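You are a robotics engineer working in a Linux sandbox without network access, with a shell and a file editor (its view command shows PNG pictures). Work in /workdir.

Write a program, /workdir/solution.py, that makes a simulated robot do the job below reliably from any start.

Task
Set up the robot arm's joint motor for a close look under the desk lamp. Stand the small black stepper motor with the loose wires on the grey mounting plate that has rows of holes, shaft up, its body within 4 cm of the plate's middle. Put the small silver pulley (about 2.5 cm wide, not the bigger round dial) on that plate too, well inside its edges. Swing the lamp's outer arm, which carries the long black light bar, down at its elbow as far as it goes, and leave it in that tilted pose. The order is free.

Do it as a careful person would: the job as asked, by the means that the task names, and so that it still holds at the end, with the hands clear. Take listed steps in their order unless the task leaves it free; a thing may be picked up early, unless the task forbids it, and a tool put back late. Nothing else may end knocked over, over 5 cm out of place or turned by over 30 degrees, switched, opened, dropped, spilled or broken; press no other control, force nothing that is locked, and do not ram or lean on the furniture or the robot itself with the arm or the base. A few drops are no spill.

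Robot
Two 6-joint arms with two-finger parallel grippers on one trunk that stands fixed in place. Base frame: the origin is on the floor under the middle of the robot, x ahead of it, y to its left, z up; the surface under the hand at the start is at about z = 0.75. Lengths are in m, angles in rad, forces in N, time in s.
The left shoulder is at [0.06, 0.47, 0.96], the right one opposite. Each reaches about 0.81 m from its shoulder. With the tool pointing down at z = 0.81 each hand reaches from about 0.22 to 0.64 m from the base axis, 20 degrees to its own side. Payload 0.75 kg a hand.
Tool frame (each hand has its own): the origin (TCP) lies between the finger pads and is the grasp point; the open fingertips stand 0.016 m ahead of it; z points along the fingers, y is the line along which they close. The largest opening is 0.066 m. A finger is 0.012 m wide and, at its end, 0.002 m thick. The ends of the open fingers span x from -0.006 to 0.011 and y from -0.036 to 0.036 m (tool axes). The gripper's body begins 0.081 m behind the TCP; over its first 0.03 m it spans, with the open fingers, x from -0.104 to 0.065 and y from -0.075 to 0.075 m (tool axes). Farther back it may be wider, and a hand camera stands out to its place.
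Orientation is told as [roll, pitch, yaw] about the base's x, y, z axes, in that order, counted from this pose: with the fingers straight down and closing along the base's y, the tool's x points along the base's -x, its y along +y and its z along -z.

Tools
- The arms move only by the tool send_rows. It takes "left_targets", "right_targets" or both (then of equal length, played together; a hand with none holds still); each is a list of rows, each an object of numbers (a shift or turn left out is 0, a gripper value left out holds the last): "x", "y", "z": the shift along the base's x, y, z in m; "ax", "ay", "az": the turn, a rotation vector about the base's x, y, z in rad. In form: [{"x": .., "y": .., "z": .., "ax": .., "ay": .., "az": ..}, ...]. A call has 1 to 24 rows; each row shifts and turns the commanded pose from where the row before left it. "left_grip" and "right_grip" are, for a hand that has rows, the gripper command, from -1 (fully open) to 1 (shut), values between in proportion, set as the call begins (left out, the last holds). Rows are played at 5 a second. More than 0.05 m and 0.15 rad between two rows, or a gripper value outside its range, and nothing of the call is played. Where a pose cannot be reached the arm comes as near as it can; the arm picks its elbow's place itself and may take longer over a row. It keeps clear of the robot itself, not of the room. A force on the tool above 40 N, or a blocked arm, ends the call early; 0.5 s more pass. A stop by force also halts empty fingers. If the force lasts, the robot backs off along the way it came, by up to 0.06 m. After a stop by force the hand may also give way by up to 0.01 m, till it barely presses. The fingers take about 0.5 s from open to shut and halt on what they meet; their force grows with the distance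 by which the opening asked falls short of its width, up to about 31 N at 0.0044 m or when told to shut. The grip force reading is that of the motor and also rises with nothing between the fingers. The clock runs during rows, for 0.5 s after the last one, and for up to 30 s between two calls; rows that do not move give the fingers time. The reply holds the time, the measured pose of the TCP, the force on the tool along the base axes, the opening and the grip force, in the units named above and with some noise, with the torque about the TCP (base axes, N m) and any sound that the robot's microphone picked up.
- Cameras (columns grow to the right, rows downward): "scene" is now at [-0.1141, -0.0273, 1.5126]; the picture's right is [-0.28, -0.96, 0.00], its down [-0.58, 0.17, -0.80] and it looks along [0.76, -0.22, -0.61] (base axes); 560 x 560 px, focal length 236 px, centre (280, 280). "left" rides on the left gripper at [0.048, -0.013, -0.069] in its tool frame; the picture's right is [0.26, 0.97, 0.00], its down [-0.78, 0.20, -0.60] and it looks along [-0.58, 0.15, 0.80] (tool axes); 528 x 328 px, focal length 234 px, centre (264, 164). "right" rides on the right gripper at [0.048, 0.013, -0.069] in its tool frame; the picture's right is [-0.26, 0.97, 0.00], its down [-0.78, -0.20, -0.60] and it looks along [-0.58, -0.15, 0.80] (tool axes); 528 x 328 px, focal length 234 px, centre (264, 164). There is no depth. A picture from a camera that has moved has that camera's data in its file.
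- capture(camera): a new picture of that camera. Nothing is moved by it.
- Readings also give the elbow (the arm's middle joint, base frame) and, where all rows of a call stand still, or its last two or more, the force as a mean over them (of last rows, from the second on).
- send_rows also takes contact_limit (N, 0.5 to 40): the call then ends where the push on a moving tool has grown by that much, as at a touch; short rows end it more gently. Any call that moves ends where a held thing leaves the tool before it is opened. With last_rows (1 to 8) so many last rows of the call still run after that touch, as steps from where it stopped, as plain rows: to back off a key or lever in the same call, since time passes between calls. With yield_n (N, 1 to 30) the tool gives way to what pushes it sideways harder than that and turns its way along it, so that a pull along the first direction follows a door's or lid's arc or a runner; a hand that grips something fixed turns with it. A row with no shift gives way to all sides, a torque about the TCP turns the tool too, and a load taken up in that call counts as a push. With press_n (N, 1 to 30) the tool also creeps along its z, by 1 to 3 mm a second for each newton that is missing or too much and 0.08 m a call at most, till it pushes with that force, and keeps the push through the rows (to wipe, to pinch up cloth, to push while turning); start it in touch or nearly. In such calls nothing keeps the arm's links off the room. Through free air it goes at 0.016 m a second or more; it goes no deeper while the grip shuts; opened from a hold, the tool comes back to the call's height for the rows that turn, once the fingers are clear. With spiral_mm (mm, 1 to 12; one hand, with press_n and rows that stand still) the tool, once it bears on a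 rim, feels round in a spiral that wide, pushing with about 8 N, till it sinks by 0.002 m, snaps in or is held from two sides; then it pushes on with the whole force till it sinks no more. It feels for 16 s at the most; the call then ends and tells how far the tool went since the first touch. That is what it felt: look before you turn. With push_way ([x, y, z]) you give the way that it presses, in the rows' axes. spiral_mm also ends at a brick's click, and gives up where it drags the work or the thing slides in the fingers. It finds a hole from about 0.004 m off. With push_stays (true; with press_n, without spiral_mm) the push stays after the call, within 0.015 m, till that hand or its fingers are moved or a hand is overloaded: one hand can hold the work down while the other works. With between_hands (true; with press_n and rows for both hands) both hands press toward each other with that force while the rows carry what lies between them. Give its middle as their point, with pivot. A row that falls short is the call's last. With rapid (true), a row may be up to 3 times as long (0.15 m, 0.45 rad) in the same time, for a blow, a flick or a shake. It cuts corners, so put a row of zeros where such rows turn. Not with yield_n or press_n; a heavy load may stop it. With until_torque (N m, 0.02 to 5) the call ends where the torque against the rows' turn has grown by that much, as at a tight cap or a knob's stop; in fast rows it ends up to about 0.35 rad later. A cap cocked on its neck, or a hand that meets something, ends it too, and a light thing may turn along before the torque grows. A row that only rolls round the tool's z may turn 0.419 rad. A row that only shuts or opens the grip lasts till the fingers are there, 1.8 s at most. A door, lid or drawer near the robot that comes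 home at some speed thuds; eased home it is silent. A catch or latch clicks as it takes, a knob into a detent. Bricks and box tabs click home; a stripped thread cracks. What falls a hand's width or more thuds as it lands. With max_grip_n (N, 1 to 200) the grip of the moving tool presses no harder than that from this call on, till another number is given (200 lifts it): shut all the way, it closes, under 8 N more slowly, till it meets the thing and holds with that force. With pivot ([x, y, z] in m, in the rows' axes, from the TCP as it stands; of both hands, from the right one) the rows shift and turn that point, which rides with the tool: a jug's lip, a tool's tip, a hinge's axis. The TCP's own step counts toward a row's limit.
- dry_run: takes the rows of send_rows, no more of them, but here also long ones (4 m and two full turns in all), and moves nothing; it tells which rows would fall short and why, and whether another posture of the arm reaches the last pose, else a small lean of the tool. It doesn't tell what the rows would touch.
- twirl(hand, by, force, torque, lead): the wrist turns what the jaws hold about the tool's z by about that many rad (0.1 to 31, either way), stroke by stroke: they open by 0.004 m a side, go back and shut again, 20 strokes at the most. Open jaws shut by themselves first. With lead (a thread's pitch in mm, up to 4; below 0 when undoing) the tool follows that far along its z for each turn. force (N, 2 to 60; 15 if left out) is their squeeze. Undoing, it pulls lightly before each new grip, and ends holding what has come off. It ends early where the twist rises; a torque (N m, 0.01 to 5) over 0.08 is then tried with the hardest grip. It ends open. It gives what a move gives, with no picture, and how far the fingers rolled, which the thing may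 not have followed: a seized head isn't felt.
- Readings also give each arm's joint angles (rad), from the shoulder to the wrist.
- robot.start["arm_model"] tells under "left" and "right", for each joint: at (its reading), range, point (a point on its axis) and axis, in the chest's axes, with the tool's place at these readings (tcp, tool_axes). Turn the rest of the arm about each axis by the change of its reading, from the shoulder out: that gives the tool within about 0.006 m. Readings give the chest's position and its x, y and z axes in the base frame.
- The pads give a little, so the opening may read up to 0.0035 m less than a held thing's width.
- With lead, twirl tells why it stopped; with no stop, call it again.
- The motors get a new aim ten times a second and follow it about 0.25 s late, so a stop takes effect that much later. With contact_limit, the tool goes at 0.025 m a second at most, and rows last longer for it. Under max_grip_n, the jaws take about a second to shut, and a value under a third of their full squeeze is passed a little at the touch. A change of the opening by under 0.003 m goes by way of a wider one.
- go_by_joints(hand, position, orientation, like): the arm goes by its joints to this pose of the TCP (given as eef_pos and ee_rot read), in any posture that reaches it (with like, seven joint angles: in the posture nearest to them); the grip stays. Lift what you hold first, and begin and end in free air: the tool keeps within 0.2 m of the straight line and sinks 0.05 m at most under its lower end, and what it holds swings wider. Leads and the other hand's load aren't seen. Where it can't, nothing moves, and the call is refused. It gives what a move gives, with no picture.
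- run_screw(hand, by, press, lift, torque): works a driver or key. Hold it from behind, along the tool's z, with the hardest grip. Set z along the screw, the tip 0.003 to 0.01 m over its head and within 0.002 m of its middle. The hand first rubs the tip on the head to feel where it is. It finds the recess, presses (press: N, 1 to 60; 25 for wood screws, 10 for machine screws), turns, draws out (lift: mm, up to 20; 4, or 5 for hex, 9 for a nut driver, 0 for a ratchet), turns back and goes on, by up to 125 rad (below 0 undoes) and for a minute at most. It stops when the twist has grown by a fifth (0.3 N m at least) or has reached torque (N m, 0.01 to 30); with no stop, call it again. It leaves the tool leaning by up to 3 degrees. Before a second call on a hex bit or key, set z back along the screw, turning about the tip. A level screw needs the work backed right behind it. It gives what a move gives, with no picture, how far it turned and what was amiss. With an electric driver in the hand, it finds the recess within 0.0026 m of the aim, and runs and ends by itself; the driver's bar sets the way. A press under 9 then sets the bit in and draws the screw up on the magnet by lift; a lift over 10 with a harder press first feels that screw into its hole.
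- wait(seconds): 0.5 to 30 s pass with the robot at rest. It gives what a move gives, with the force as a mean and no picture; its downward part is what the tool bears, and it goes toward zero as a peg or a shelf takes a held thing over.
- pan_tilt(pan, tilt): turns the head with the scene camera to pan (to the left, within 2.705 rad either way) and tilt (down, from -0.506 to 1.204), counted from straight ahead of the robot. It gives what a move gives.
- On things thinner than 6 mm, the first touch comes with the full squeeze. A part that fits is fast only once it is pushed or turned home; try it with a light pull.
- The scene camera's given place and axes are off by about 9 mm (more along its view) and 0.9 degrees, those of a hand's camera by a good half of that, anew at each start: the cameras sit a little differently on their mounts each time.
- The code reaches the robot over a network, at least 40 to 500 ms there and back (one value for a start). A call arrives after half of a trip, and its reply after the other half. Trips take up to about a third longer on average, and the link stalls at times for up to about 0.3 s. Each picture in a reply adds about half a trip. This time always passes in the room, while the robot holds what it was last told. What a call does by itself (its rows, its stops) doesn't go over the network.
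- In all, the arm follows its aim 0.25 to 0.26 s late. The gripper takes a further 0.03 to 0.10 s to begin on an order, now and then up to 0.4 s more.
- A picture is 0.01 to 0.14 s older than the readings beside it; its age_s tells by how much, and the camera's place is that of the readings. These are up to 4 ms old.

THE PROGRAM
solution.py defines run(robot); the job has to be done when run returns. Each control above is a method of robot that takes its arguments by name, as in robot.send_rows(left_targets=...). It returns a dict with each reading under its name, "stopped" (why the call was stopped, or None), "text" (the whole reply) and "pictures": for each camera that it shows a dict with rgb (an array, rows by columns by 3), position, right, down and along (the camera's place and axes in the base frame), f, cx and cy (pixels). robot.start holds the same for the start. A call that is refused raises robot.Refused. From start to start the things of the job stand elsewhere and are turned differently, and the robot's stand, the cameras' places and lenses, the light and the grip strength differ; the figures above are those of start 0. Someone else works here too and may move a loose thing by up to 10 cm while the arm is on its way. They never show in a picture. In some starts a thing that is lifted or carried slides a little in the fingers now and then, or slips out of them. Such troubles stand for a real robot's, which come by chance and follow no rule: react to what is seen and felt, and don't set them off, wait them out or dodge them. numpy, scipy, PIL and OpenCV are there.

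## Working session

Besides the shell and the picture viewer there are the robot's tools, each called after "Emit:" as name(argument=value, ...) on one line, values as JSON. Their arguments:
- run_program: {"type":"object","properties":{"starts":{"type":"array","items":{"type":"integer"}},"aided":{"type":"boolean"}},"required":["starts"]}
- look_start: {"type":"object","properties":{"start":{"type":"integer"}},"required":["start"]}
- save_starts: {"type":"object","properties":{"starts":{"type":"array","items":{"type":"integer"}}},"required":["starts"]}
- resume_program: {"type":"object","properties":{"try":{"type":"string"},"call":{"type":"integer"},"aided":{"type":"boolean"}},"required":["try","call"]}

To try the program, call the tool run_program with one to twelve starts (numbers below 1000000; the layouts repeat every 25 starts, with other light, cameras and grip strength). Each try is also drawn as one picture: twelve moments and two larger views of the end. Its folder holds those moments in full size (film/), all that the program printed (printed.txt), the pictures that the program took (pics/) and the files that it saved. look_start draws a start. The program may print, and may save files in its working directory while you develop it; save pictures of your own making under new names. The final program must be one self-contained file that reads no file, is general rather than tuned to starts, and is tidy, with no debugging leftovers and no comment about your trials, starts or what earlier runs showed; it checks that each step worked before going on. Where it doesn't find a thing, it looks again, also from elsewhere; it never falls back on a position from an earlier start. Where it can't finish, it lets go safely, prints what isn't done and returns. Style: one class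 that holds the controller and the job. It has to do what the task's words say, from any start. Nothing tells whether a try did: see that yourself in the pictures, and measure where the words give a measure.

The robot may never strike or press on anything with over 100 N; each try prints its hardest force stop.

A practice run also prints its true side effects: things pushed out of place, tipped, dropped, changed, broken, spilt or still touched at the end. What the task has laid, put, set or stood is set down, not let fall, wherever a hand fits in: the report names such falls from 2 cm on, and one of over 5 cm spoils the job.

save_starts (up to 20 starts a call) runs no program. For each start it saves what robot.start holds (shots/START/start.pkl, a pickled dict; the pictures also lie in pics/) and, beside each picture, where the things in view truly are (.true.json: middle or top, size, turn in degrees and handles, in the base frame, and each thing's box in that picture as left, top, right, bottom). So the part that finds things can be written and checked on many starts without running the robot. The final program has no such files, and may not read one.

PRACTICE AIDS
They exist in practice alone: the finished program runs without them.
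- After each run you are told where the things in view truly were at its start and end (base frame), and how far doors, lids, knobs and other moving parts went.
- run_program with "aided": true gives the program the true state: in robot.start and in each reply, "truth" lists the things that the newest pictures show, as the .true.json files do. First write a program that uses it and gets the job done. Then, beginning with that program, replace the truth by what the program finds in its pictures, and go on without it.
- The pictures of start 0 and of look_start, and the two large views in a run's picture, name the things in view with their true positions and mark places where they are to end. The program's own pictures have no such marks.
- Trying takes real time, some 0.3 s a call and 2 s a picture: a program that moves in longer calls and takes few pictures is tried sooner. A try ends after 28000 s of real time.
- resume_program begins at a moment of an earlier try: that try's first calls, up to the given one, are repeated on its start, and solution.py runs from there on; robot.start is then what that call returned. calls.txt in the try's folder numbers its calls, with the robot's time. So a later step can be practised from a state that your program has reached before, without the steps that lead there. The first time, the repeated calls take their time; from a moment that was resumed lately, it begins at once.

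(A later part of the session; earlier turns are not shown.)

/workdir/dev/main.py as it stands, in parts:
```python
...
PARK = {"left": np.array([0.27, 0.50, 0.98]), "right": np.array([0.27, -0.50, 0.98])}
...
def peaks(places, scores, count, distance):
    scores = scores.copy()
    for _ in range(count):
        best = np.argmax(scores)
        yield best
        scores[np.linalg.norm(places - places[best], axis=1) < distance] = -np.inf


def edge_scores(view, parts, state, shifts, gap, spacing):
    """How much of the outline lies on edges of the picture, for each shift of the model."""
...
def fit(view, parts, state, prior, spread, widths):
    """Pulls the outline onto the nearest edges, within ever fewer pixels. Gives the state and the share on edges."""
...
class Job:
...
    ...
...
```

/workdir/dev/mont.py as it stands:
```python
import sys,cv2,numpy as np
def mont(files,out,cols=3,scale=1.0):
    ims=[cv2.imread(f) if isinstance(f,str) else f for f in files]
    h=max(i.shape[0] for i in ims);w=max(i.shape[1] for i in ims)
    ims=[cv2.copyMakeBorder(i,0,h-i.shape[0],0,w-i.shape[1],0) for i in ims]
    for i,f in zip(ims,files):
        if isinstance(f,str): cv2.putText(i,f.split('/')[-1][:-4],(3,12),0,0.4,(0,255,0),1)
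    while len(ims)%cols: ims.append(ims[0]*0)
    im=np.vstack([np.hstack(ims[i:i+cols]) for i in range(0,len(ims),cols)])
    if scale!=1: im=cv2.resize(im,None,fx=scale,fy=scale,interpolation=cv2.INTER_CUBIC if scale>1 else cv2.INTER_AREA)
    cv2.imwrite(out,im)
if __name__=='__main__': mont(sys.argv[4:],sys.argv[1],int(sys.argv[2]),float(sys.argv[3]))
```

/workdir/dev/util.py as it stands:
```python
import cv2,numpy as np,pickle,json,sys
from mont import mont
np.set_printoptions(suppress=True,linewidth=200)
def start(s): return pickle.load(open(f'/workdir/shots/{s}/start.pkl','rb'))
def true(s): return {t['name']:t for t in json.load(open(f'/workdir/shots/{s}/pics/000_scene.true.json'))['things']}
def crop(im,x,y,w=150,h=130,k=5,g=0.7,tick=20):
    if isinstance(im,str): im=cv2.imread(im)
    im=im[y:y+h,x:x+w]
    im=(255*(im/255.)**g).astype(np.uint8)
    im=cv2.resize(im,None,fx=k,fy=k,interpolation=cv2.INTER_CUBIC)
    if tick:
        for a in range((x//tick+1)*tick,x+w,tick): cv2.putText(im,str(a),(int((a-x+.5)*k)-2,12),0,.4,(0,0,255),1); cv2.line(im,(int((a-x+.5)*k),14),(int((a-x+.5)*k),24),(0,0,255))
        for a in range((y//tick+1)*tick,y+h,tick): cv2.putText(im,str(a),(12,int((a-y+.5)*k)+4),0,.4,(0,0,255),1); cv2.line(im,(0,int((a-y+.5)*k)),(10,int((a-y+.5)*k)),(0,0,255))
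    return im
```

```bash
        weight = np.sqrt(total / (total + 0.15)) / (2 * width)
        slopes = np.array([((project(view, place(points, state + d)) - pixels) * normals).sum(1) / 1e-5
                           for d in 1e-5 * np.eye(6)]).T
        misses = np.r_[(prior - state) / spread, (belief * offset).sum(1) / total * weight]
        state += np.linalg.lstsq(np.vstack([np.diag(1 / spread), slopes * weight[:, None]]), misses, rcond=None)[0]
    return state, belief.max(1).mean()


# Finding things with a hand's camera

def find_fingers(view, opening):
    """The state of the fingers in a view that is told in the tool's frame: the error of the camera's mount."""
    near_tips = np.zeros_like(view.free)
    cv2.circle(near_tips, project(view, 0.016 * UP).astype(int).tolist(), 165, 1, -1)
    view, parts, steps = changed(view, free=near_tips), fingers(opening), np.arange(-0.014, 0.0141, 0.002)
    shifts = grid(steps, steps, steps)
    first = np.r_[shifts[edge_scores(view, parts, np.zeros(6), shifts, 4.0, 8.0).argmax()], 0, 0, 0]
    state, support = fit(view, parts, first, np.zeros(6), [0.005] * 3 + [0.006] * 3, (4, 3, 2, 1.5, 1, 1))
    return state if support > 0.55 else None


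def is_silver_disc(view, state):
    """Tells the pulley's top from a washer, which has a hole, and from the motor's black boss."""
    middle, ring, around = (sample(view.lab, project(view, place(prism(circle(radius), PULLEY.height), state))[None])[0]
                            for radius in (0.002, 0.009, 0.02))
    plain = np.linalg.norm((middle.mean(0) - ring.mean(0))[1:]) < 10
    return plain and np.median(ring[:, 0]) > max(22.0, 0.4 * np.median(around[:, 0]))


def find(view, model, near, radius, lean=0.05):
    """The state of the upright thing within the radius of a place, or None."""
    distance = np.linalg.norm(view.at - near - model.height * UP)
    coarse = shrunk(view, min(1.0, distance / view.f / 0.0008))
    steps = np.arange(-radius, radius, 2.5 * distance / coarse.f)
    shifts = grid(steps, steps, [0.0])
    shifts = shifts[np.linalg.norm(shifts, axis=1) < radius]
    scores = np.array([edge_scores(coarse, model.face, np.r_[near, angle, 0, 0], shifts, 2.5, 4.0)
                       for angle in model.yaws])
    spread, best, most = [0.03, 0.03, 0.01, 0.3, lean, lean], None, model.support
    for k in peaks(shifts, scores.max(0), 5, 0.006):
        prior = np.r_[near + shifts[k], model.yaws[scores[:, k].argmax()], 0, 0]
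        for deeper in (-0.04, 0.06):
            first = prior + np.r_[deeper * (prior[:3] + model.height * UP - view.at), 0, 0, 0]
            state, support = fit(coarse, model.parts, first, prior, spread, (3, 2.5, 2, 1.5, 1.2, 1, 1))
            if support > most and abs(state[2] - near[2]) < 0.03 and (model is MOTOR or is_silver_disc(view, state)):
                best, most = (state, prior), support
    return None if best is None else fit(view, model.parts, *best, spread, (1.5, 1.2, 1))[0]


def with_wires_ahead(view, state):
    """The motor's state with its yaw toward the side that the wires leave from, or None if that is unclear."""
    along, across = np.arange(0.03, 0.061, 0.002), np.arange(-0.011, 0.0111, 0.001)
    strip = grid(along, across, [0.016]).reshape(len(along), len(across), 3)
    strip[..., 1] += 0.003 + 0.24 * strip[..., 0]
    states, scores = [state + [0, 0, 0, quarter * np.pi / 2, 0, 0] for quarter in range(4)], []
    for turned in states:
        pixels = project(view, place(strip, turned))
        light = np.where(sample(view.free, pixels) > 0.99, sample(view.lab, pixels)[..., 0], np.nan)
        line = 1 - light[:, 5:-5] / np.maximum(np.minimum(light[:, :-10], light[:, 10:]), 10)
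        scores.append(np.nan_to_num(line).clip(0, 0.3).mean(0).max())
    return states[np.argmax(scores)] if max(scores) > 0.06 + 1.5 * sorted(scores)[-2] else None


# Finding things with the head's camera

def from_above(view):
    """The desk as a map of 3 mm cells: their places, their colours and how unlike wood these are."""
    xs, ys = np.arange(0.12, 0.9, 0.003), np.arange(-0.62, 0.62, 0.003)
    places = grid(xs, ys, [DESK_Z + PLATE_HEIGHT]).reshape(len(xs), len(ys), 3)
    lab = sample(view.lab, project(view, places))
    wood = np.median(lab[lab[..., 2] >= np.percentile(lab[..., 2], 55)], axis=0)
    return places, lab / wood[0], np.clip(2.8 - 4 * lab[..., 2] / wood[2], 0, 1)


def find_plate(view):
    places, lab, odd = from_above(view)
    grey = cv2.morphologyEx(((odd > 0.5) & (lab[..., 0] > 0.68)).astype(np.uint8), cv2.MORPH_OPEN, np.ones((9, 9)))
    cv2.drawContours(grey, cv2.findContours(grey, cv2.RETR_EXTERNAL, cv2.CHAIN_APPROX_SIMPLE)[0], -1, 1, -1)
    grey = cv2.morphologyEx(grey, cv2.MORPH_OPEN, cv2.getStructuringElement(cv2.MORPH_ELLIPSE, (25, 25)))
    count, labels = cv2.connectedComponents(grey)
    best, most = None, 0.55
    for label in range(1, count):
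        middle, size, angle = cv2.minAreaRect(places[labels == label][:, :2].astype(np.float32))
        if np.abs(np.sort(size) - PLATE_SIZE).max() < 0.04:
            angle = wrap(2 * np.radians(angle + 90 * (size[0] > size[1]))) / 2
            first = np.r_[middle, DESK_Z + PLATE_HEIGHT, angle, 0, 0]
            state, support = fit(view, PLATE, first, first, [0.05, 0.05, 0.004, 0.1, 0.01, 0.01], (3, 2, 1.5, 1, 0.8))
            if support > most:
                best, most = np.r_[state[:2], first[2], state[3], 0, 0], support
    return best


def inside(plate, places):
    """How far places lie inside the plate's edges; below zero outside."""
    return (PLATE_SIZE / 2 - np.abs((places - plate[:3]) @ yaw(plate[3]))[..., :2]).min(-1)


def surface(plate, at):
    return np.r_[at[:2], DESK_Z + PLATE_HEIGHT * (inside(plate, at[:3]) > 0)]


def ring_mean(image, inner, outer):
    radii = np.linalg.norm(grid(*[np.arange(-17, 18) * 0.003] * 2), axis=1).reshape(35, 35)
    ring = (radii >= inner) & (radii < outer)
    return cv2.filter2D(image, -1, ring / ring.sum())


def spots(view, model, plate):
    """The places of lone patches with the thing's size and shade, on the desk or the plate; the likeliest first."""
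    places, lab, odd = from_above(view)
    light = np.clip(130 * lab[..., 0], 0, 255).astype(np.uint8)
    dark = np.clip(6.8 - 8 * (light / np.maximum(cv2.medianBlur(light, 31), 90.0)), 0, 1)
    depth = inside(plate, places)
    bluer = np.clip(16 * (np.median(lab[depth > 0][:, 2]) - lab[..., 2]) - 0.6, 0, 1)
    odd = np.where(depth > 0.008, np.maximum(bluer, dark), odd * (depth < -0.012))
    dark = dark * odd
    if model is MOTOR:
        scores = 0.6 * ring_mean(odd, 0, 0.018) + 0.4 * ring_mean(dark, 0, 0.022) - 1.5 * ring_mean(odd, 0.035, 0.05)
    else:
        scores = ring_mean(odd - dark, 0, 0.011) - ring_mean(dark, 0, 0.015) - 1.5 * ring_mean(odd, 0.022, 0.035)
    places, scores, found = places.reshape(-1, 3), scores.ravel(), []
    for k in peaks(places, scores, 3, 0.04):
        if scores[k] > 0.3:
            level = surface(plate, places[k])[2] + (0.014 if model is MOTOR else 0.011)
            ray = places[k] - view.at
            found.append(surface(plate, view.at + ray * (level - view.at[2]) / ray[2]))
    return found


def bar_scores(view, state, shifts, gap):
    """How well the lamp's bar, at each shift, covers something black on a lighter ground. Its ends count most."""
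    points, tangents = outline(view, BAR, state, 2.5)
    pixels = project(view, place(points, state) + shifts[:, None])
    across = gap * outward(project(view, place(points + tangents, state)) - project(view, place(points, state)))
    outer, inner = (sample(view.lab[..., 0].copy(), pixels + way) for way in (across, -across))
    weights = np.where(np.abs(tangents[:, 1]) < 5e-4, 6.0, 1.0)
    return strength(outer - inner) * (inner < 25) @ weights / weights.sum()


def find_bar(view, plate):
    wide, fine = np.arange(-0.25, 0.251, 0.02), np.arange(-0.04, 0.041, 0.005)
    above, shifts = plate + np.r_[0.5 * UP, 0, 0, 0], grid(wide, wide, np.arange(-0.2, 0.2, 0.006))
    likely = peaks(shifts, bar_scores(view, above, shifts, 2.0), 4, 0.06)
    shifts = np.vstack([shifts[k] + grid(fine, fine, fine) for k in likely])
    scores = bar_scores(view, above, shifts, 1.5)
    first = above + np.r_[shifts[scores.argmax()], 0, 0, 0]
    state = fit(view, BAR, first, first, [0.03, 0.03, 0.03, 0.015, 0.015, 0.01], (1.5, 1, 1, 0.8, 0.8))[0]
    return np.r_[state[:4], 0, 0] if scores.max() > 0.6 else None


def swung(bar, angle):
    """The bar's state once the lamp's outer arm has swung down by the angle."""
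    axis = yaw(bar[3]) @ [0.0, -angle, 0.0]
    arm = yaw(bar[3]) @ BAR_TO_ELBOW
    return np.r_[bar[:3] + arm - turn(axis) @ arm, bar[3], axis[:2]]


class Job:
    """Moves the arms, looks, and does the job step by step."""

    def __init__(self, robot):
        self.robot = robot
        self.state = dict(robot.start)
        self.arms = {hand: arm_model(robot.start, hand) for hand in PARK}
        self.lag = {hand: np.array([0, 2, 7, 0, 0, 0]) * 1e-3 for hand in PARK}
        self.mounts = dict.fromkeys(PARK)
        self.scene_shift = np.zeros(3)
        self.plate = self.bar = None
        self.places = {}
        self.done = dict.fromkeys(("pulley", "motor", "lamp"), False)

    # Moving

    def joints(self, hand):
        return np.array(self.state[hand + "_joint angles"])[JOINTS]

    def tool(self, hand):
        roll, pitch, heading = self.state[hand + "_ee_rot"]
        axes = yaw(heading) @ turn([0, pitch, 0]) @ turn([roll, 0, 0]) @ np.diag([-1.0, 1.0, -1.0])
        return np.array(self.state[hand + "_eef_pos"]), axes

    def bearing(self, hand, at):
        x, y = at[:2] - self.arms[hand].points[1][:2]
        return np.arctan2(y, x)

    def hands_for(self, at):
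        return sorted(PARK, key=lambda hand: apart(at, self.arms[hand].points[1]) - 0.04 * (hand == "right"))

    def pose(self, hand):
        at, axes = self.tool(hand)
        radial = self.bearing(hand, at)
        heading = radial + wrap(np.arctan2(-axes[0, 1], axes[1, 1]) - radial)
        ahead, _, up = yaw(-heading) @ axes[:, 2]
        return pose(at, heading, np.arctan2(ahead, -up))

    def send(self, hand, steps, **options):
        rows = []
        for step in steps:
            count = int(max(np.linalg.norm(step[:3]) / 0.049, np.linalg.norm(step[3:]) / 0.149)) + 1
            rows += [row(step / count)] * count
        for first in range(0, len(rows), 24):
            self.state.update(self.robot.send_rows(**{hand + "_targets": rows[first:first + 24]}, **options))
            if self.state["stopped"]:
                return False
        return True

    def move(self, hand, *targets, step=0.03):
        """Goes through the poses, leading each joint by its lag. Tells whether the hand arrived."""
        arm, q = self.arms[hand], self.joints(hand)
        path = joint_path(arm, q, [self.pose(hand), *targets], step)
        if path is None:
            return False
        lag, steps = self.lag[hand], []
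        command = forward(arm, q - lag)
        for before, after in zip([q] + path, path):
            lag = np.clip(lag - LAG_RATE * (after - before), LAG_FORTH, LAG_BACK)
            aim = forward(arm, after - lag)
            steps.append(np.r_[aim[0] - command[0], turn_vector(aim[1] @ command[1].T)])
            command = aim
        played = self.send(hand, steps)
        if len(path) <= 4:
            moved = self.joints(hand) - q
            stuck = np.clip(lag + self.joints(hand) - path[-1], LAG_FORTH, LAG_BACK)
            lag = np.where(moved > 0.004, LAG_FORTH, np.where(moved < -0.004, LAG_BACK, stuck))
        self.lag[hand] = lag
        return played and np.linalg.norm(self.tool(hand)[0] - targets[-1].at) < 0.03

    def feel(self, hand, way, reach, overrun):
        """Steps along way(place) till the hand stays behind its command by the overrun, then eases off again."""
        behind, progress = np.zeros(3), []
        for _ in range(int(reach / 0.003)):
            before = self.tool(hand)[0]
            direction = way(before)
            if not self.send(hand, [np.r_[0.003 * direction, 0, 0, 0], np.zeros(6)]):
                return False
            moved = self.tool(hand)[0] - before
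            behind += 0.003 * direction - moved
            progress.append(moved @ direction)
            recent = progress[-int(overrun / 0.002):]
            if 0.003 * len(recent) - sum(recent) > overrun:
                self.send(hand, [np.r_[-behind, 0, 0, 0]])
                return True
        return False

    def grip(self, hand, opening):
        self.send(hand, [np.zeros(6)] * 3, **{hand + "_grip": 1 - 2 * opening / FULL_OPENING})

    def holds(self, hand, model):
        return abs(self.state[hand + "_opening"] - model.width) < 0.005

    def withdraw(self, hand, distance):
        here = self.pose(hand)
        return self.move(hand, backed_off(here, distance), step=0.015) or \
            self.move(hand, shifted(self.pose(hand), distance * UP), step=0.015)

    def park(self, hand):
        for _ in range(3):
            here = self.pose(hand)
            if np.linalg.norm(here.at - PARK[hand]) < 0.04:
                return
            raised = shifted(here, UP * max(0.0, 0.87 - here.at[2]))
            self.move(hand, raised, pose(PARK[hand], 0.0, 0.0), step=0.035) or self.withdraw(hand, 0.04)
        raise RuntimeError(f"the {hand} hand can't get back")

    def reaches(self, hand, *poses):
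        """Whether the hand can go through the poses. The other hand is parked for it."""
        poses = [self.pose(hand), *poses]
        if joint_path(self.arms[hand], self.joints(hand), poses, 0.05, 0.06) is None:
            return False
        self.park("left" if hand == "right" else "right")
        poses[1:] = [between(a, b, share) for a, b in zip(poses, poses[1:]) for share in (0.5, 1.0)]
        rows = [row(np.r_[b.at - a.at, turn_vector(tool_axes(b) @ tool_axes(a).T)]) for a, b in zip(poses, poses[1:])]
        return "fall short" not in self.robot.dry_run(**{hand + "_targets": rows})["text"]

    # Looking

    def look(self, hand, picture=None):
        """A view from the hand's camera, corrected by where it sees the fingers, which are masked out."""
        (origin, axes), opening = self.tool(hand), self.state[hand + "_opening"]
        view = seen_from(view_of(picture or self.robot.capture(camera=hand)["pictures"][hand]), origin, axes)
        if self.mounts[hand] is None and opening > 0.045:
            self.mounts[hand] = find_fingers(view, opening)
        if self.mounts[hand] is not None:
            view = seen_from(view, self.mounts[hand][:3], rotation(self.mounts[hand]))
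        for finger in fingers(opening):
            cv2.fillConvexPoly(view.free, hull(view, finger)[1].astype(np.int32), 0)
        view.free = cv2.erode(view.free, np.ones((9, 9)), borderValue=0)
        return seen_from(view, -origin @ axes, axes.T)

    def surveys(self):
        """Views from the head with the hands out of the way: ahead first and, if more are wanted, from other pans."""
        for hand in PARK:
            self.park(hand)
        pan, tilt = self.robot.start["head pan, tilt"]
        for aside in (0.0, 0.35, -0.35):
            if abs(self.state["head pan, tilt"][0] - pan - aside) > 0.1:
                self.state.update(self.robot.pan_tilt(pan=pan + aside, tilt=tilt))
            view = view_of(self.robot.capture(camera="scene")["pictures"]["scene"])
            yield changed(view, at=view.at + self.scene_shift)

    def find_fixtures(self):
        for view in self.surveys():
            if self.plate is None:
                self.plate = find_plate(view)
            if self.plate is not None:
                for model in (PULLEY, MOTOR):
                    for at in spots(view, model, self.plate)[:1]:
                        self.places[model.name] = at
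                self.bar = find_bar(view, self.plate)
            if self.bar is not None:
                return
        if self.plate is None:
            raise RuntimeError("the plate wasn't found")

    def inspect(self, model, near, tries):
        """Looks for the thing round a place with a hand's camera, from up to so many sides."""
        for aside, distance in ((0.0, 0.13), (0.7, 0.16), (-0.7, 0.16))[:tries]:
            poses = ((hand, backed_off(pose(near + 0.02 * UP, self.bearing(hand, near) + aside, tilt), distance))
                     for hand in self.hands_for(near) for tilt in (0.0, 0.15, 0.3, 0.45, 0.6))
            hand, p = next(((hand, p) for hand, p in poses if self.reaches(hand, p)), (None, None))
            if hand and self.move(hand, p, step=0.035):
                view = self.look(hand)
                thing = find(view, model, near, 0.13)
                if thing is not None and model is MOTOR:
                    thing = with_wires_ahead(view, thing)
                if thing is not None:
                    self.places[model.name] = surface(self.plate, thing)
                    return thing
        return None

    def locate(self, model):
        """The thing's state: it is sought where it was last seen, then wherever the head sees something like it."""
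        last = self.places.pop(model.name, None)
        thing = None if last is None else self.inspect(model, last, 1)
        for view in self.surveys() if thing is None else ():
            for near in spots(view, model, self.plate) + ([] if last is None else [last]):
                thing = self.inspect(model, near, 3)
                if thing is not None:
                    return thing
            for hand in PARK:
                self.park(hand)
        return thing

    def track(self, hand, model, thing, lean=0.05):
        """The thing's state in a new picture, or None if it is no longer about where it was."""
        now = find(self.look(hand), model, thing[:3], 0.025, lean)
        if now is not None:
            now[3] = thing[3] + (wrap(4 * (now[3] - thing[3])) / 4 if model is MOTOR else 0.0)
        return now

    def in_place(self, model, at):
        if model is MOTOR:
            return apart(at, self.plate) < 0.025
        return inside(self.plate, at[:3]) > 0.04 and (self.done["motor"] or apart(at, self.plate) > 0.055)

    def confirm(self, model, within):
        """Whether the head sees the thing where the hand left it. What they differ by corrects the head's camera."""
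        at = self.places[model.name]
        for spot in spots(next(self.surveys()), model, self.plate):
            if apart(spot, at) < within:
                shift = np.r_[at[:2] - spot[:2], 0.0]
                self.scene_shift += shift
                self.plate[:3] += shift
                return True
        return False

    # Picking and placing

    def other_place(self, model):
        return self.places.get("pulley" if model is MOTOR else "motor")

    def options(self, model, thing):
        """Ways to move the thing, the best first: onto the plate, else to where the right hand can take it on."""
        at, goal = thing[:3], place(model.goal, self.plate)
        other, front = self.other_place(model), min(0.41, self.plate[0] - 0.19)
        relays = [np.array([front, y, DESK_Z]) for y in ((0.04, -0.08, 0.12) if model is MOTOR else (-0.2, -0.3, -0.08))]
        relays = [relay for relay in relays if other is None or apart(relay, other) > 0.12]
        radial, onward = self.bearing("right", at), self.bearing("right", goal)
        asides = sorted(np.arange(-6, 7) * 0.4, key=abs)
        if model is PULLEY:
            for aside in asides[:7]:
                for tilt in (0.3, 0.2, 0.4, 0.1):
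                    yield "right", pose(at, radial + aside, tilt), pose(goal, onward, tilt)
        elif abs(wrap(thing[3] - radial)) < 0.9:
            for tilt in (0.45, 0.5, 0.55, 0.6):
                yield "right", pose(at, radial + wrap(thing[3] - radial), tilt), pose(goal, onward + 0.05, tilt)
        for relay in relays:
            for tilt in (0.0, 0.15, 0.3, 0.45, 0.6):
                for hand in self.hands_for(at):
                    start, end = self.bearing(hand, at), self.bearing(hand, relay)
                    if model is PULLEY:
                        turns = [(aside, 0.0) for aside in asides]
                    else:
                        turns = [(wrap(thing[3] + flip - start), wrap(self.bearing("right", relay) + flip - end))
                                 for flip in (0.0, np.pi)]
                        turns.sort(key=lambda t: max(abs(t[0]), abs(t[1])) + 0.3 * abs(t[1] - t[0]))
                    for a, b in turns:
                        yield hand, pose(at, start + a, tilt), pose(relay, end + b, tilt)

    def fingers_clear(self, model, p):
        """Whether the open fingers round the thing at p keep off the plate's rim and off the other thing."""
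        tips = p.at + grid([-0.008, 0.008], [-model.opening / 2, model.opening / 2], [0.0]) @ yaw(p.heading).T
        other = self.other_place(model)
        if inside(self.plate, p.at) < 0 and inside(self.plate, tips).max() > -0.008:
            return False
        return other is None or min(apart(tip, other) for tip in tips) > 0.028

    def route(self, model, pick, drop):
        """Poses of the thing's foot on a low way, in short legs, round the other thing if that stands in the way."""
        height = pick.at[2] - surface(self.plate, pick.at)[2] + DESK_Z + CARRY_HEIGHT
        corners = [shifted(p, (height - p.at[2]) * UP) for p in (pick, drop)]
        other, line = self.other_place(model), corners[1].at - corners[0].at
        if other is not None:
            share = (other - corners[0].at) @ line / (line @ line + 1e-9)
            nearest = between(*corners, share)
            gap = apart(nearest.at, other)
            if 0.1 < share < 0.9 and gap < 0.06:
                corners.insert(1, shifted(nearest, (nearest.at - other) * [1, 1, 0] * (0.08 / (gap + 1e-6) - 1)))
        route = corners[:1]
        for a, b in zip(corners, corners[1:]):
            count = int(apart(a.at, b.at) / 0.12) + 1
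            route += [between(a, b, k / count) for k in range(1, count + 1)]
        return route

    def plan(self, model, thing):
        for careful in (True, False):
            for hand, pick, drop in self.options(model, thing):
                if careful and not self.fingers_clear(model, pick):
                    continue
                take, leave = gripping(model, pick), gripping(model, drop)
                way = [gripping(model, p) for p in self.route(model, pick, drop)]
                if self.reaches(hand, backed_off(take, 0.08), shifted(take, [-0.006, 0.0, -0.008]), *way,
                                shifted(leave, -0.01 * UP), backed_off(leave, 0.08)):
                    return hand, pick, drop
        raise RuntimeError(f"no hand reaches the {model.name}")

    def approach(self, hand, model, thing, pick):
        """Brings the open fingers round the thing by sight. Gives its state there, or None if it has been moved."""
        twist = pick.heading - thing[3]
        self.grip(hand, model.opening)
        for distance in (0.08, 0.035, 0.01, 0.0, 0.0, 0.0, 0.0):
            take = gripping(model, pose(thing[:3], thing[3] + twist, pick.tilt))
            if not self.move(hand, backed_off(take, distance), step=0.03 if distance > 0.05 else 0.012):
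                return None
            now = self.track(hand, model, thing)
            if now is None or abs(now[3] - thing[3]) > 0.25 or (distance < 0.05 and apart(now, thing) > 0.015):
                return None
            thing = now
            origin, axes = self.tool(hand)
            miss = np.abs((thing[:3] + model.held * UP - origin) @ axes - PAD)
            if distance == 0.0 and (miss < [0.003, 0.005, 0.003]).all():
                break
        return thing if (miss < 0.008).all() else None

    def carry(self, hand, model, thing, route):
        """Carries the thing, looking after each leg how it sits. Gives its foot in the tool's frame, None if lost."""
        origin, axes = self.tool(hand)
        foot, twist = (thing[:3] - origin) @ axes, thing[3] - self.pose(hand).heading
        for p in route:
            for _ in range(3):
                if not self.move(hand, holding(p, foot), step=0.015) or not self.holds(hand, model):
                    return None
                origin, axes = self.tool(hand)
                now = self.track(hand, model, np.r_[origin + axes @ foot, p.heading + twist, 0, 0], 0.15)
                if now is not None:
                    foot = (now[:3] - origin) @ axes
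                if (origin + axes @ foot)[2] > p.at[2] - 0.005:
                    break
        return foot

    def let_go(self, hand, opening):
        """Lowers whatever the fingers hold till it bears, opens them and backs off."""
        if 0.002 < self.state[hand + "_opening"] < 0.045:
            self.feel(hand, lambda at: -UP, 0.08, 0.0065)
        self.grip(hand, opening)
        self.withdraw(hand, 0.08)

    def transfer(self, model, thing):
        hand, pick, drop = self.plan(model, thing)
        thing = self.approach(hand, model, thing, pick)
        if thing is None:
            self.withdraw(hand, 0.07)
            return
        self.grip(hand, 0.0)
        if self.holds(hand, model):
            pick = pose(thing[:3], self.pose(hand).heading, pick.tilt)
            foot = self.carry(hand, model, thing, self.route(model, pick, drop))
            if foot is not None:
                sag = thing[2] - surface(self.plate, thing)[2]
                self.move(hand, holding(shifted(drop, (sag + 0.009) * UP), foot), step=0.006)
        self.places[model.name] = surface(self.plate, self.tool(hand)[0])
        self.let_go(hand, model.opening)

    def bring(self, model):
        for _ in range(9):
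            thing = self.locate(model)
            if thing is None:
                return False
            if self.in_place(model, thing):
                self.confirm(model, 0.05)
                if self.in_place(model, thing):
                    return True
            self.transfer(model, thing)
        return False

    # The lamp

    def pushing(self, angle):
        """The pose with the open fingers lying on the lamp's bar, beside its arm."""
        beside = yaw(self.bar[3]) @ [0.012, 0.075, 0.018]
        return pose(swung(self.bar, angle)[:3] + beside, self.bar[3], 1.25 + 0.37 * max(angle, 0.0))

    def downward(self, at):
        """The way in which the bar goes on from where the fingers are."""
        arc = np.array([self.pushing(angle).at for angle in np.arange(0.0, 1.3, 0.01)])
        k = min(np.linalg.norm(arc - at, axis=1).argmin(), len(arc) - 2)
        return (arc[k + 1] - arc[k]) / np.linalg.norm(arc[k + 1] - arc[k])

    def swing_lamp(self):
        """Pushes the bar round the elbow till it stops, then looks whether it has stayed down."""
        hand, level = "right", self.pushing(0.0)
        self.park("left")
        self.grip(hand, FULL_OPENING)
        before = pose(level.at + [-0.14, 0.0, -0.03], level.heading, 1.0)
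        arrived = self.move(hand, pose(level.at + [-0.21, -0.05, -0.12], 0.3, 0.5), before,
                            shifted(before, [0.02, 0.0, 0.08]), shifted(level, [-0.05, 0.0, 0.05]),
                            shifted(level, 0.045 * UP))
        arrived = arrived and self.move(hand, *map(self.pushing, np.radians(np.arange(-4, 35, 2))), step=0.01)
        stopped = arrived and self.feel(hand, self.downward, 0.13, 0.016)
        here = self.pose(hand)
        self.move(hand, shifted(here, [-0.025, 0.0, 0.025]), shifted(here, [-0.1, 0.0, 0.03]), step=0.015)
        self.move(hand, pose(here.at + [-0.14, 0.0, -0.01], here.heading, 1.0))
        view, angles = self.look(hand), np.radians(np.arange(0, 65))
        scores = [bar_scores(view, swung(self.bar, angle), np.zeros((1, 3)), 5.0)[0] for angle in angles]
        seen = swung(self.bar, angles[np.argmax(scores)])
        self.move(hand, pose(PARK[hand] + 0.08 * UP, 0.0, 0.3))
        self.park(hand)
        return stopped and seen[2] < min(here.at[2] + 0.01, self.bar[2] - 0.08)

    # The job

    def work(self):
        for hand in PARK:
            self.look(hand, self.robot.start["pictures"][hand])
        self.find_fixtures()
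        for _ in range(3):
            for model in (PULLEY, MOTOR):
                self.done[model.name] = self.done[model.name] or self.bring(model)
            if self.bar is not None and not self.done["lamp"]:
                self.done["lamp"] = self.swing_lamp()
            for model in (PULLEY, MOTOR):
                self.done[model.name] = self.done[model.name] and self.confirm(model, 0.025)
            if all(self.done.values()):
                return

    def run(self):
        try:
            self.work()
        except (RuntimeError, self.robot.Refused) as trouble:
            print("Stopped:", trouble)
            for hand in PARK:
                if self.state[hand + "_opening"] < 0.045:
                    self.let_go(hand, FULL_OPENING)
        left = [name for name, done in self.done.items() if not done]
        print("Not done: " + ", ".join(left) if left else "Done.")


def run(robot):
    Job(robot).run()
E
cat > tail.py <<'E'


# ---- development logging
import pickle as _pk, time as _time, traceback as _tb
_F = open("dbg.txt", "w"); _LOG = []; _J = [None]
def _say(*a):
    print(f"{_J[0].state['t']:6.1f}", *a, file=_F, flush=True)
def _r(v, k=1000): return None if v is None else np.round(np.asarray(v, float) * k).astype(int).tolist()
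def _truth(name):
    T = _J[0].T
    if name == "motor" and "stepper motor" in T:
        m = T["stepper motor"]; at = np.array(m["centre"]) + yaw(np.radians(m["yaw"] - 1)) @ [-0.053, -0.014, 0]
        return _r(np.r_[at[:2], m["foot_top_z"][0]]), m["yaw"], m["tilt"]
    if name == "pulley" and "large pulley" in T:
        m = T["large pulley"]; return _r(np.r_[m["centre"][:2], m["foot_top_z"][0]]), m["tilt"]
_view_of = view_of
def view_of(p):
    v = _view_of(p); v.rgb = p["rgb"]; return v
_find, _fit, _sup = find, fit, []
def fit(*a):
    r = _fit(*a); _sup.append(r[1]); return r
def find(view, model, near, radius, *a):
    _sup.clear(); r = _find(view, model, near, radius, *a)
    _say("  find", model.name, "near", _r(near), "->", _r(r), "sup", round(max(_sup[:10]), 2), "true", _truth(model.name))
    _LOG.append(dict(t=_J[0].state["t"], kind=model.name, view={k: v for k, v in vars(view).items() if k != "lab"}, near=near, radius=radius, state=r, true=_truth(model.name)))
    return r
_spots = spots
def spots(view, model, plate):
    r = _spots(view, model, plate); _say("  spots", model.name, [_r(p) for p in r], "plate", _r(plate[:4]))
    _LOG.append(dict(t=_J[0].state["t"], kind="scene", view={k: v for k, v in vars(view).items() if k != "lab"}, plate=plate.copy(), spots=r))
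    return r
_swung = swung
class _Rob:
    def __init__(s, r): s.r = r
    def __getattr__(s, k):
        f = getattr(s.r, k)
        if k not in ("capture", "send_rows", "dry_run"): return f
        def g(**kw):
            rep = f(**kw)
            for t in rep.get("truth") or []: _J[0].T[t["name"]] = t
            if k == "send_rows" and rep["stopped"]: _say("STOPPED", rep["stopped"])
            if k == "send_rows" and "reach" in rep["text"]: _say("SHORT", [l for l in rep["text"].split("\n") if "reach" in l])
            if k == "dry_run" and "short" in rep["text"]: _say("  dry", rep["text"][:160].replace("\n", " "))
            return rep
        return g
def _wrapm(name, fmt):
    f = getattr(Job, name)
    def g(self, *a, **k):
        r = f(self, *a, **k); _say(name, fmt(self, a, r)); return r
    setattr(Job, name, g)
def _p(p): return f"{_r(p.at)} h{p.heading:.2f} t{p.tilt:.2f}"
_wrapm("move", lambda s, a, r: f"{a[0][0]} {_p(a[-1])} e{_r(s.tool(a[0])[0] - a[-1].at)} F{s.state[a[0] + '_force']} o{s.state[a[0] + '_opening']} {'' if r else 'FAILED'}")
_wrapm("grip", lambda s, a, r: f"{a} {s.state[a[0] + '_opening']}")
_wrapm("plan", lambda s, a, r: f"{a[0].name} {r[0]} {_p(r[1])} -> {_p(r[2])}")
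_wrapm("approach", lambda s, a, r: "LOST" if r is None else f"miss {_r((r[:3] + a[1].held * UP - s.tool(a[0])[0]) @ s.tool(a[0])[1] - PAD)}")
_wrapm("carry", lambda s, a, r: "DROPPED" if r is None else f"foot {_r(r)}")
_wrapm("confirm", lambda s, a, r: f"{a[0].name} {r} plate {_r(s.plate[:4])} true {s.T.get('mounting plate', {}).get('top')}")
_wrapm("find_fixtures", lambda s, a, r: f"bar {_r(s.bar)} mounts {[_r(m) for m in s.mounts.values()]} {s.T.get('lamp head', {}).get('handles')}")
_wrapm("swing_lamp", lambda s, a, r: f"{r} {s.T.get('lamp head', {}).get('now')}")
_wrapm("bring", lambda s, a, r: f"{a[0].name} {r}")
_feel = Job.feel
def _feel2(self, hand, way, *a):
    tr = []
    def w(at): tr.append((at, self.state[hand + "_force"][2])); return way(at)
    r = _feel(self, hand, w, *a)
    _say("feel", r, _r(tr[0][0]), [round(float(1000 * (b[0] - a[0]) @ way(a[0])), 1) for a, b in zip(tr, tr[1:])], "Fz", tr[-1][1], "->", _r(self.tool(hand)[0])); return r
Job.feel = _feel2
_bs = bar_scores; _bsl = []
def bar_scores(view, state, shifts, gap):
    r = _bs(view, state, shifts, gap)
    if len(shifts) == 1:
        _bsl.append(r[0])
        if len(_bsl) == 65:
            _say("  bar seen at", np.argmax(_bsl), round(max(_bsl), 2)); _LOG.append(dict(t=_J[0].state["t"], kind="bar", view={k: v for k, v in vars(view).items() if k != "lab"}, state=swung(_J[0].bar, np.radians(np.argmax(_bsl))), bar=_J[0].bar)); _bsl.clear()
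    return r
def run(robot):
    job = _J[0] = Job(_Rob(robot)); job.T = {t["name"]: t for t in robot.start.get("truth") or []}
    try:
        job.run()
    except Exception:
        _say(_tb.format_exc()); raise
    finally:
        for e in _LOG: e["view"]["free"] = e["view"]["free"].astype(np.uint8)
        _pk.dump(_LOG, open("log.pkl", "wb"))
E
cat > build.sh <<'E'
cd /workdir/dev; if [ "$1" = final ]; then cp main.py ../solution.py; else cat main.py tail.py > ../solution.py; fi; python -m py_compile ../solution.py
E
sh build.sh
cat > t9.py <<'E'
from util import *
from main import *
from t1 import tru
from t6 import tb
E=[]
for s in range(25):
    st=start(s); v=view_of(st['pictures']['scene']); T=true(s); pl=find_plate(v); e=pl[:3]-T['mounting plate']['top']; b=find_bar(v,pl)
    j=Job(type('R',(),dict(start=st))); [j.look(h,st['pictures'][h]) for h in PARK]
    E.append(np.r_[e[:2],b[:3]-tb(T)-[0,.013,0],[(spots(v,M,pl)[0]-tru(dict(truth=T),M.name)[0]-e)[k] for M in (MOTOR,PULLEY) for k in (0,1)],j.mounts['left'][:3],j.mounts['right'][:3]])
print((np.array(E).T*1000).round().astype(int))
for s in (1,2,3,6,15,17):
    for e in pickle.load(open(f'/workdir/runs/008_start{s}/log.pkl','rb')):
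        if e['camera']!='scene': continue
        v=view_of(e['pic'])
        if e['tag']=='survey': pl=find_plate(v); b=pl[:3]-e['truth']['mounting plate']['top']
        else: print(s,e['tag'],[[((p-tru(e,M.name)[0]-b)[:2]*1000).round().astype(int).tolist() for p in spots(v,M,pl)] for M in (MOTOR,PULLEY)])
E
export OMP_NUM_THREADS=1 OPENBLAS_NUM_THREADS=1; time python t9.py
```

```text
Traceback (most recent call last):
  File "/workdir/dev/t9.py", line 9, in <module>
    E.append(np.r_[e[:2],b[:3]-tb(T)-[0,.013,0],[(spots(v,M,pl)[0]-tru(dict(truth=T),M.name)[0]-e)[k] for M in (MOTOR,PULLEY) for k in (0,1)],j.mounts['left'][:3],j.mounts['right'][:3]])
                                                                                                                                                                   ~~~~~~~~~~~~~~~~~^^^^
TypeError: 'NoneType' object is not subscriptable

real	1m1.500s
user	0m51.183s
sys	0m15.163s
```

```bash
cd /workdir/dev; cat > t10.py <<'E'
from util import *
import main
from main import *
f0=main.fit; last=[]
def f(*a): r=f0(*a); last[:]=[r,a]; return r
main.fit=f
out=[]
for s in range(25):
    st=start(s); j=Job(type('R',(),dict(start=st)))
    for h in PARK:
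        j.look(h,st['pictures'][h]); out.append(round(float(last[0][1]),2))
        if j.mounts[h] is None: print(s,h,last[0][0].round(4),last[1][2])
print(out)
E
export OMP_NUM_THREADS=1 OPENBLAS_NUM_THREADS=1; time python t10.py
```

```text
20 right [-0.0025  0.0018  0.0089  0.0229  0.0002 -0.0031] [-0.004  0.002  0.014  0.     0.     0.   ]
[0.75, 0.78, 0.79, 0.83, 0.8, 0.82, 0.81, 0.82, 0.78, 0.84, 0.79, 0.81, 0.85, 0.79, 0.83, 0.87, 0.74, 0.82, 0.83, 0.8, 0.75, 0.57, 0.81, 0.82, 0.81, 0.78, 0.76, 0.81, 0.76, 0.82, 0.78, 0.79, 0.8, 0.75, 0.76, 0.83, 0.76, 0.8, 0.74, 0.72, 0.85, 0.53, 0.82, 0.78, 0.84, 0.79, 0.72, 0.57, 0.77, 0.76]
real	0m29.422s
user	0m29.083s
sys	0m4.341s
```

```bash
cd /workdir/dev; python - <<'E'
s=open('main.py').read()
old=s[s.index('    first = np.r_[shifts[edge_scores(view, parts, np.zeros(6)'):s.index('def is_silver_disc')]
new='''    fits = [fit(view, parts, np.r_[shifts[k], 0, 0, 0], np.zeros(6), [0.005] * 3 + [0.006] * 3, (6, 4, 3, 2, 1.5, 1, 1))
            for k in peaks(shifts, edge_scores(view, parts, np.zeros(6), shifts, 4.0, 8.0), 4, 0.005)]
    state, support = max(fits, key=lambda found: found[1])
    return state if support > 0.65 else None


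'''
open('main.py','w').write(s.replace(old,new))
E
sed -i 's/last\[:\]=\[r,a\]/last.append(r[1])/; s/j.look(h,st\[.pictures.\]\[h\]); out.append(.*/last.clear(); j.look(h,st["pictures"][h]); out.append(round(float(max(last)),2))/; /mounts/d' t10.py
export OMP_NUM_THREADS=1 OPENBLAS_NUM_THREADS=1; python t10.py & python t9.py; wait
```

```text
[0.75, 0.78, 0.8, 0.83, 0.8, 0.82, 0.81, 0.82, 0.78, 0.84, 0.79, 0.82, 0.85, 0.79, 0.83, 0.87, 0.76, 0.82, 0.83, 0.8, 0.75, 0.86, 0.82, 0.82, 0.81, 0.79, 0.76, 0.81, 0.76, 0.82, 0.78, 0.79, 0.8, 0.76, 0.77, 0.83, 0.76, 0.8, 0.76, 0.72, 0.85, 0.82, 0.82, 0.78, 0.85, 0.79, 0.72, 0.82, 0.77, 0.76]
[[ 13  10  15  15  23   0   2  -9  -3 -10   2  -9   9   3   3  -3 -12  14   9  -7  15  -4   8 -16   5]
 [ -3   5  -5  -2  -1 -13  22  19  31 -12  -2   2   5   7  11   7  18  -7  13  16  12  -9   3   7  -9]
 [  3   7   6   3   7  -1  11   6  -1  -4  -4   0   3  -7  -4 -14 -15   5  -5   5  11  -6 -17  -3  -2]
 [  4   2   0   1   4 -12  11  14  21 -11  -2   0   1   6   2   8   6  -6  11   2   6  -9   3   6  -6]
 [ 11  -3   8  14  10   1  -8  -5   0  -1   1  -9   3   6  11  13   3  11  14 -19   1   1  19  -7   4]
 [ -6  -5  -2  -4  -3  -1  10  -1  -8  -1   2   2  -1  -3  -4  -5   7   0  -4   1   1  -1   2  -2   5]
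 [  2  -2   2   0   2   1  -3  -5  -4   3   1  -3   2   1   1   0   7   3   3  -3  -1   4  11  -3   8]
 [ -4  -5  -4  -2  -6  -6   1  -3  -3  -3   0  -3  -6  -3  -3   2  -7  -6  -6  -7  -3  -4  -5   3  -5]
 [ -1   0  -1  -1   1   4  -2   0   0   0   4   4   0   2  -5  -3   1  -1   0   4  -3   4   0  -4   4]
 [ -3   3   7  -1   1  -5  10  -3   3   2  -4  -2  -2   5  -3   0  -1  -2  -2   2   8   5   2   6  -1]
 [ -4   0  -3   1  -2  -4  -2   0   5  -6   5  -1   3   7   8   6   0   1   3   1  -6  -1  -3  -2   3]
 [  5  -4  -2   6   0  -7  -4  -2   4   1  14   1  -5   2   8  -4  -2  -2   5   4  -6  -5  -4   1   8]
 [ -7   7   1  -1  -4  -1   3   3  -6  -3   4  -3  -3   1   0   2  -3   5  -4  -2   2  -3  -5   2 -10]
 [ -5   0   1   1   2   1  -1   3   2   4   1  -2  -4  -3  -4   2  -3  -3   0   0  -1   0   4   3  -3]
 [  4 -10  -3   2  -5  -2   0  -3  -2   2  -5   2   3   4  -5  -5   4  -3  -9   9  -4  -3  11  -3   8]]
1 after pulley [[[-5, -2], [-32, 659], [170, -120]], [[-4, 1], [-188, -437], [180, 701]]]
1 after motor [[[0, 1], [-229, 713], [-27, -69]], [[-4, 1], [-188, -437], [180, 701]]]
1 end [[[0, 1], [-313, 713], [-30, -67]], [[-1, 1], [-188, -437], [177, 692]]]
2 after pulley [[[-2, 2], [267, -338], [413, -83]], [[3, 2], [-183, -445], [-229, -445]]]
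2 after motor [[[3, 1], [-23, -76], [120, 180]], [[3, 2], [-183, -445], [-229, -445]]]
2 end [[[0, 4], [-26, -76], [120, 180]], [[-183, -445], [0, 2], [-229, -445]]]
3 after pulley [[[-3, 0], [-6, 466], [209, -325]], [[1, -1], [-188, -454], [-233, -454]]]
3 after motor [[[4, 2], [-235, 722], [-20, -69]], [[1, -1], [-188, -454], [-233, -454]]]
3 end [[[4, 2], [-235, 722], [-20, -69]], [[-188, -454], [1, -4], [-233, -454]]]
6 after pulley [[[10, -3], [461, -27], [428, -589]], [[1, -2], [122, -500], [478, 614]]]
6 after motor [[[0, 0], [130, 171], [99, -389]], [[1, -2], [122, -500], [478, 617]]]
6 end [[[0, 0], [127, 174], [-129, -551]], [[1, -2], [122, -500], [478, 617]]]
15 after pulley [[[-5, 0], [234, -314], [380, -54]], [[2, -3], [187, 739], [166, 684]]]
15 after motor [[[4, 2], [-23, -78], [123, 179]], [[2, 0], [187, 739], [166, 684]]]
15 end [[[1, 4], [-23, -81], [123, 179]], [[2, -3], [187, 739], [169, 684]]]
17 after pulley [[[0, 3], [134, -304], [279, -45]], [[0, -2], [192, 741], [167, 669]]]
17 after motor [[[5, -1], [-18, -72], [127, 187]], [[0, -2], [192, 741], [167, 669]]]
17 end [[[5, -1], [-15, -75], [124, 187]], [[0, -2], [192, 741], [167, 666]]]
```

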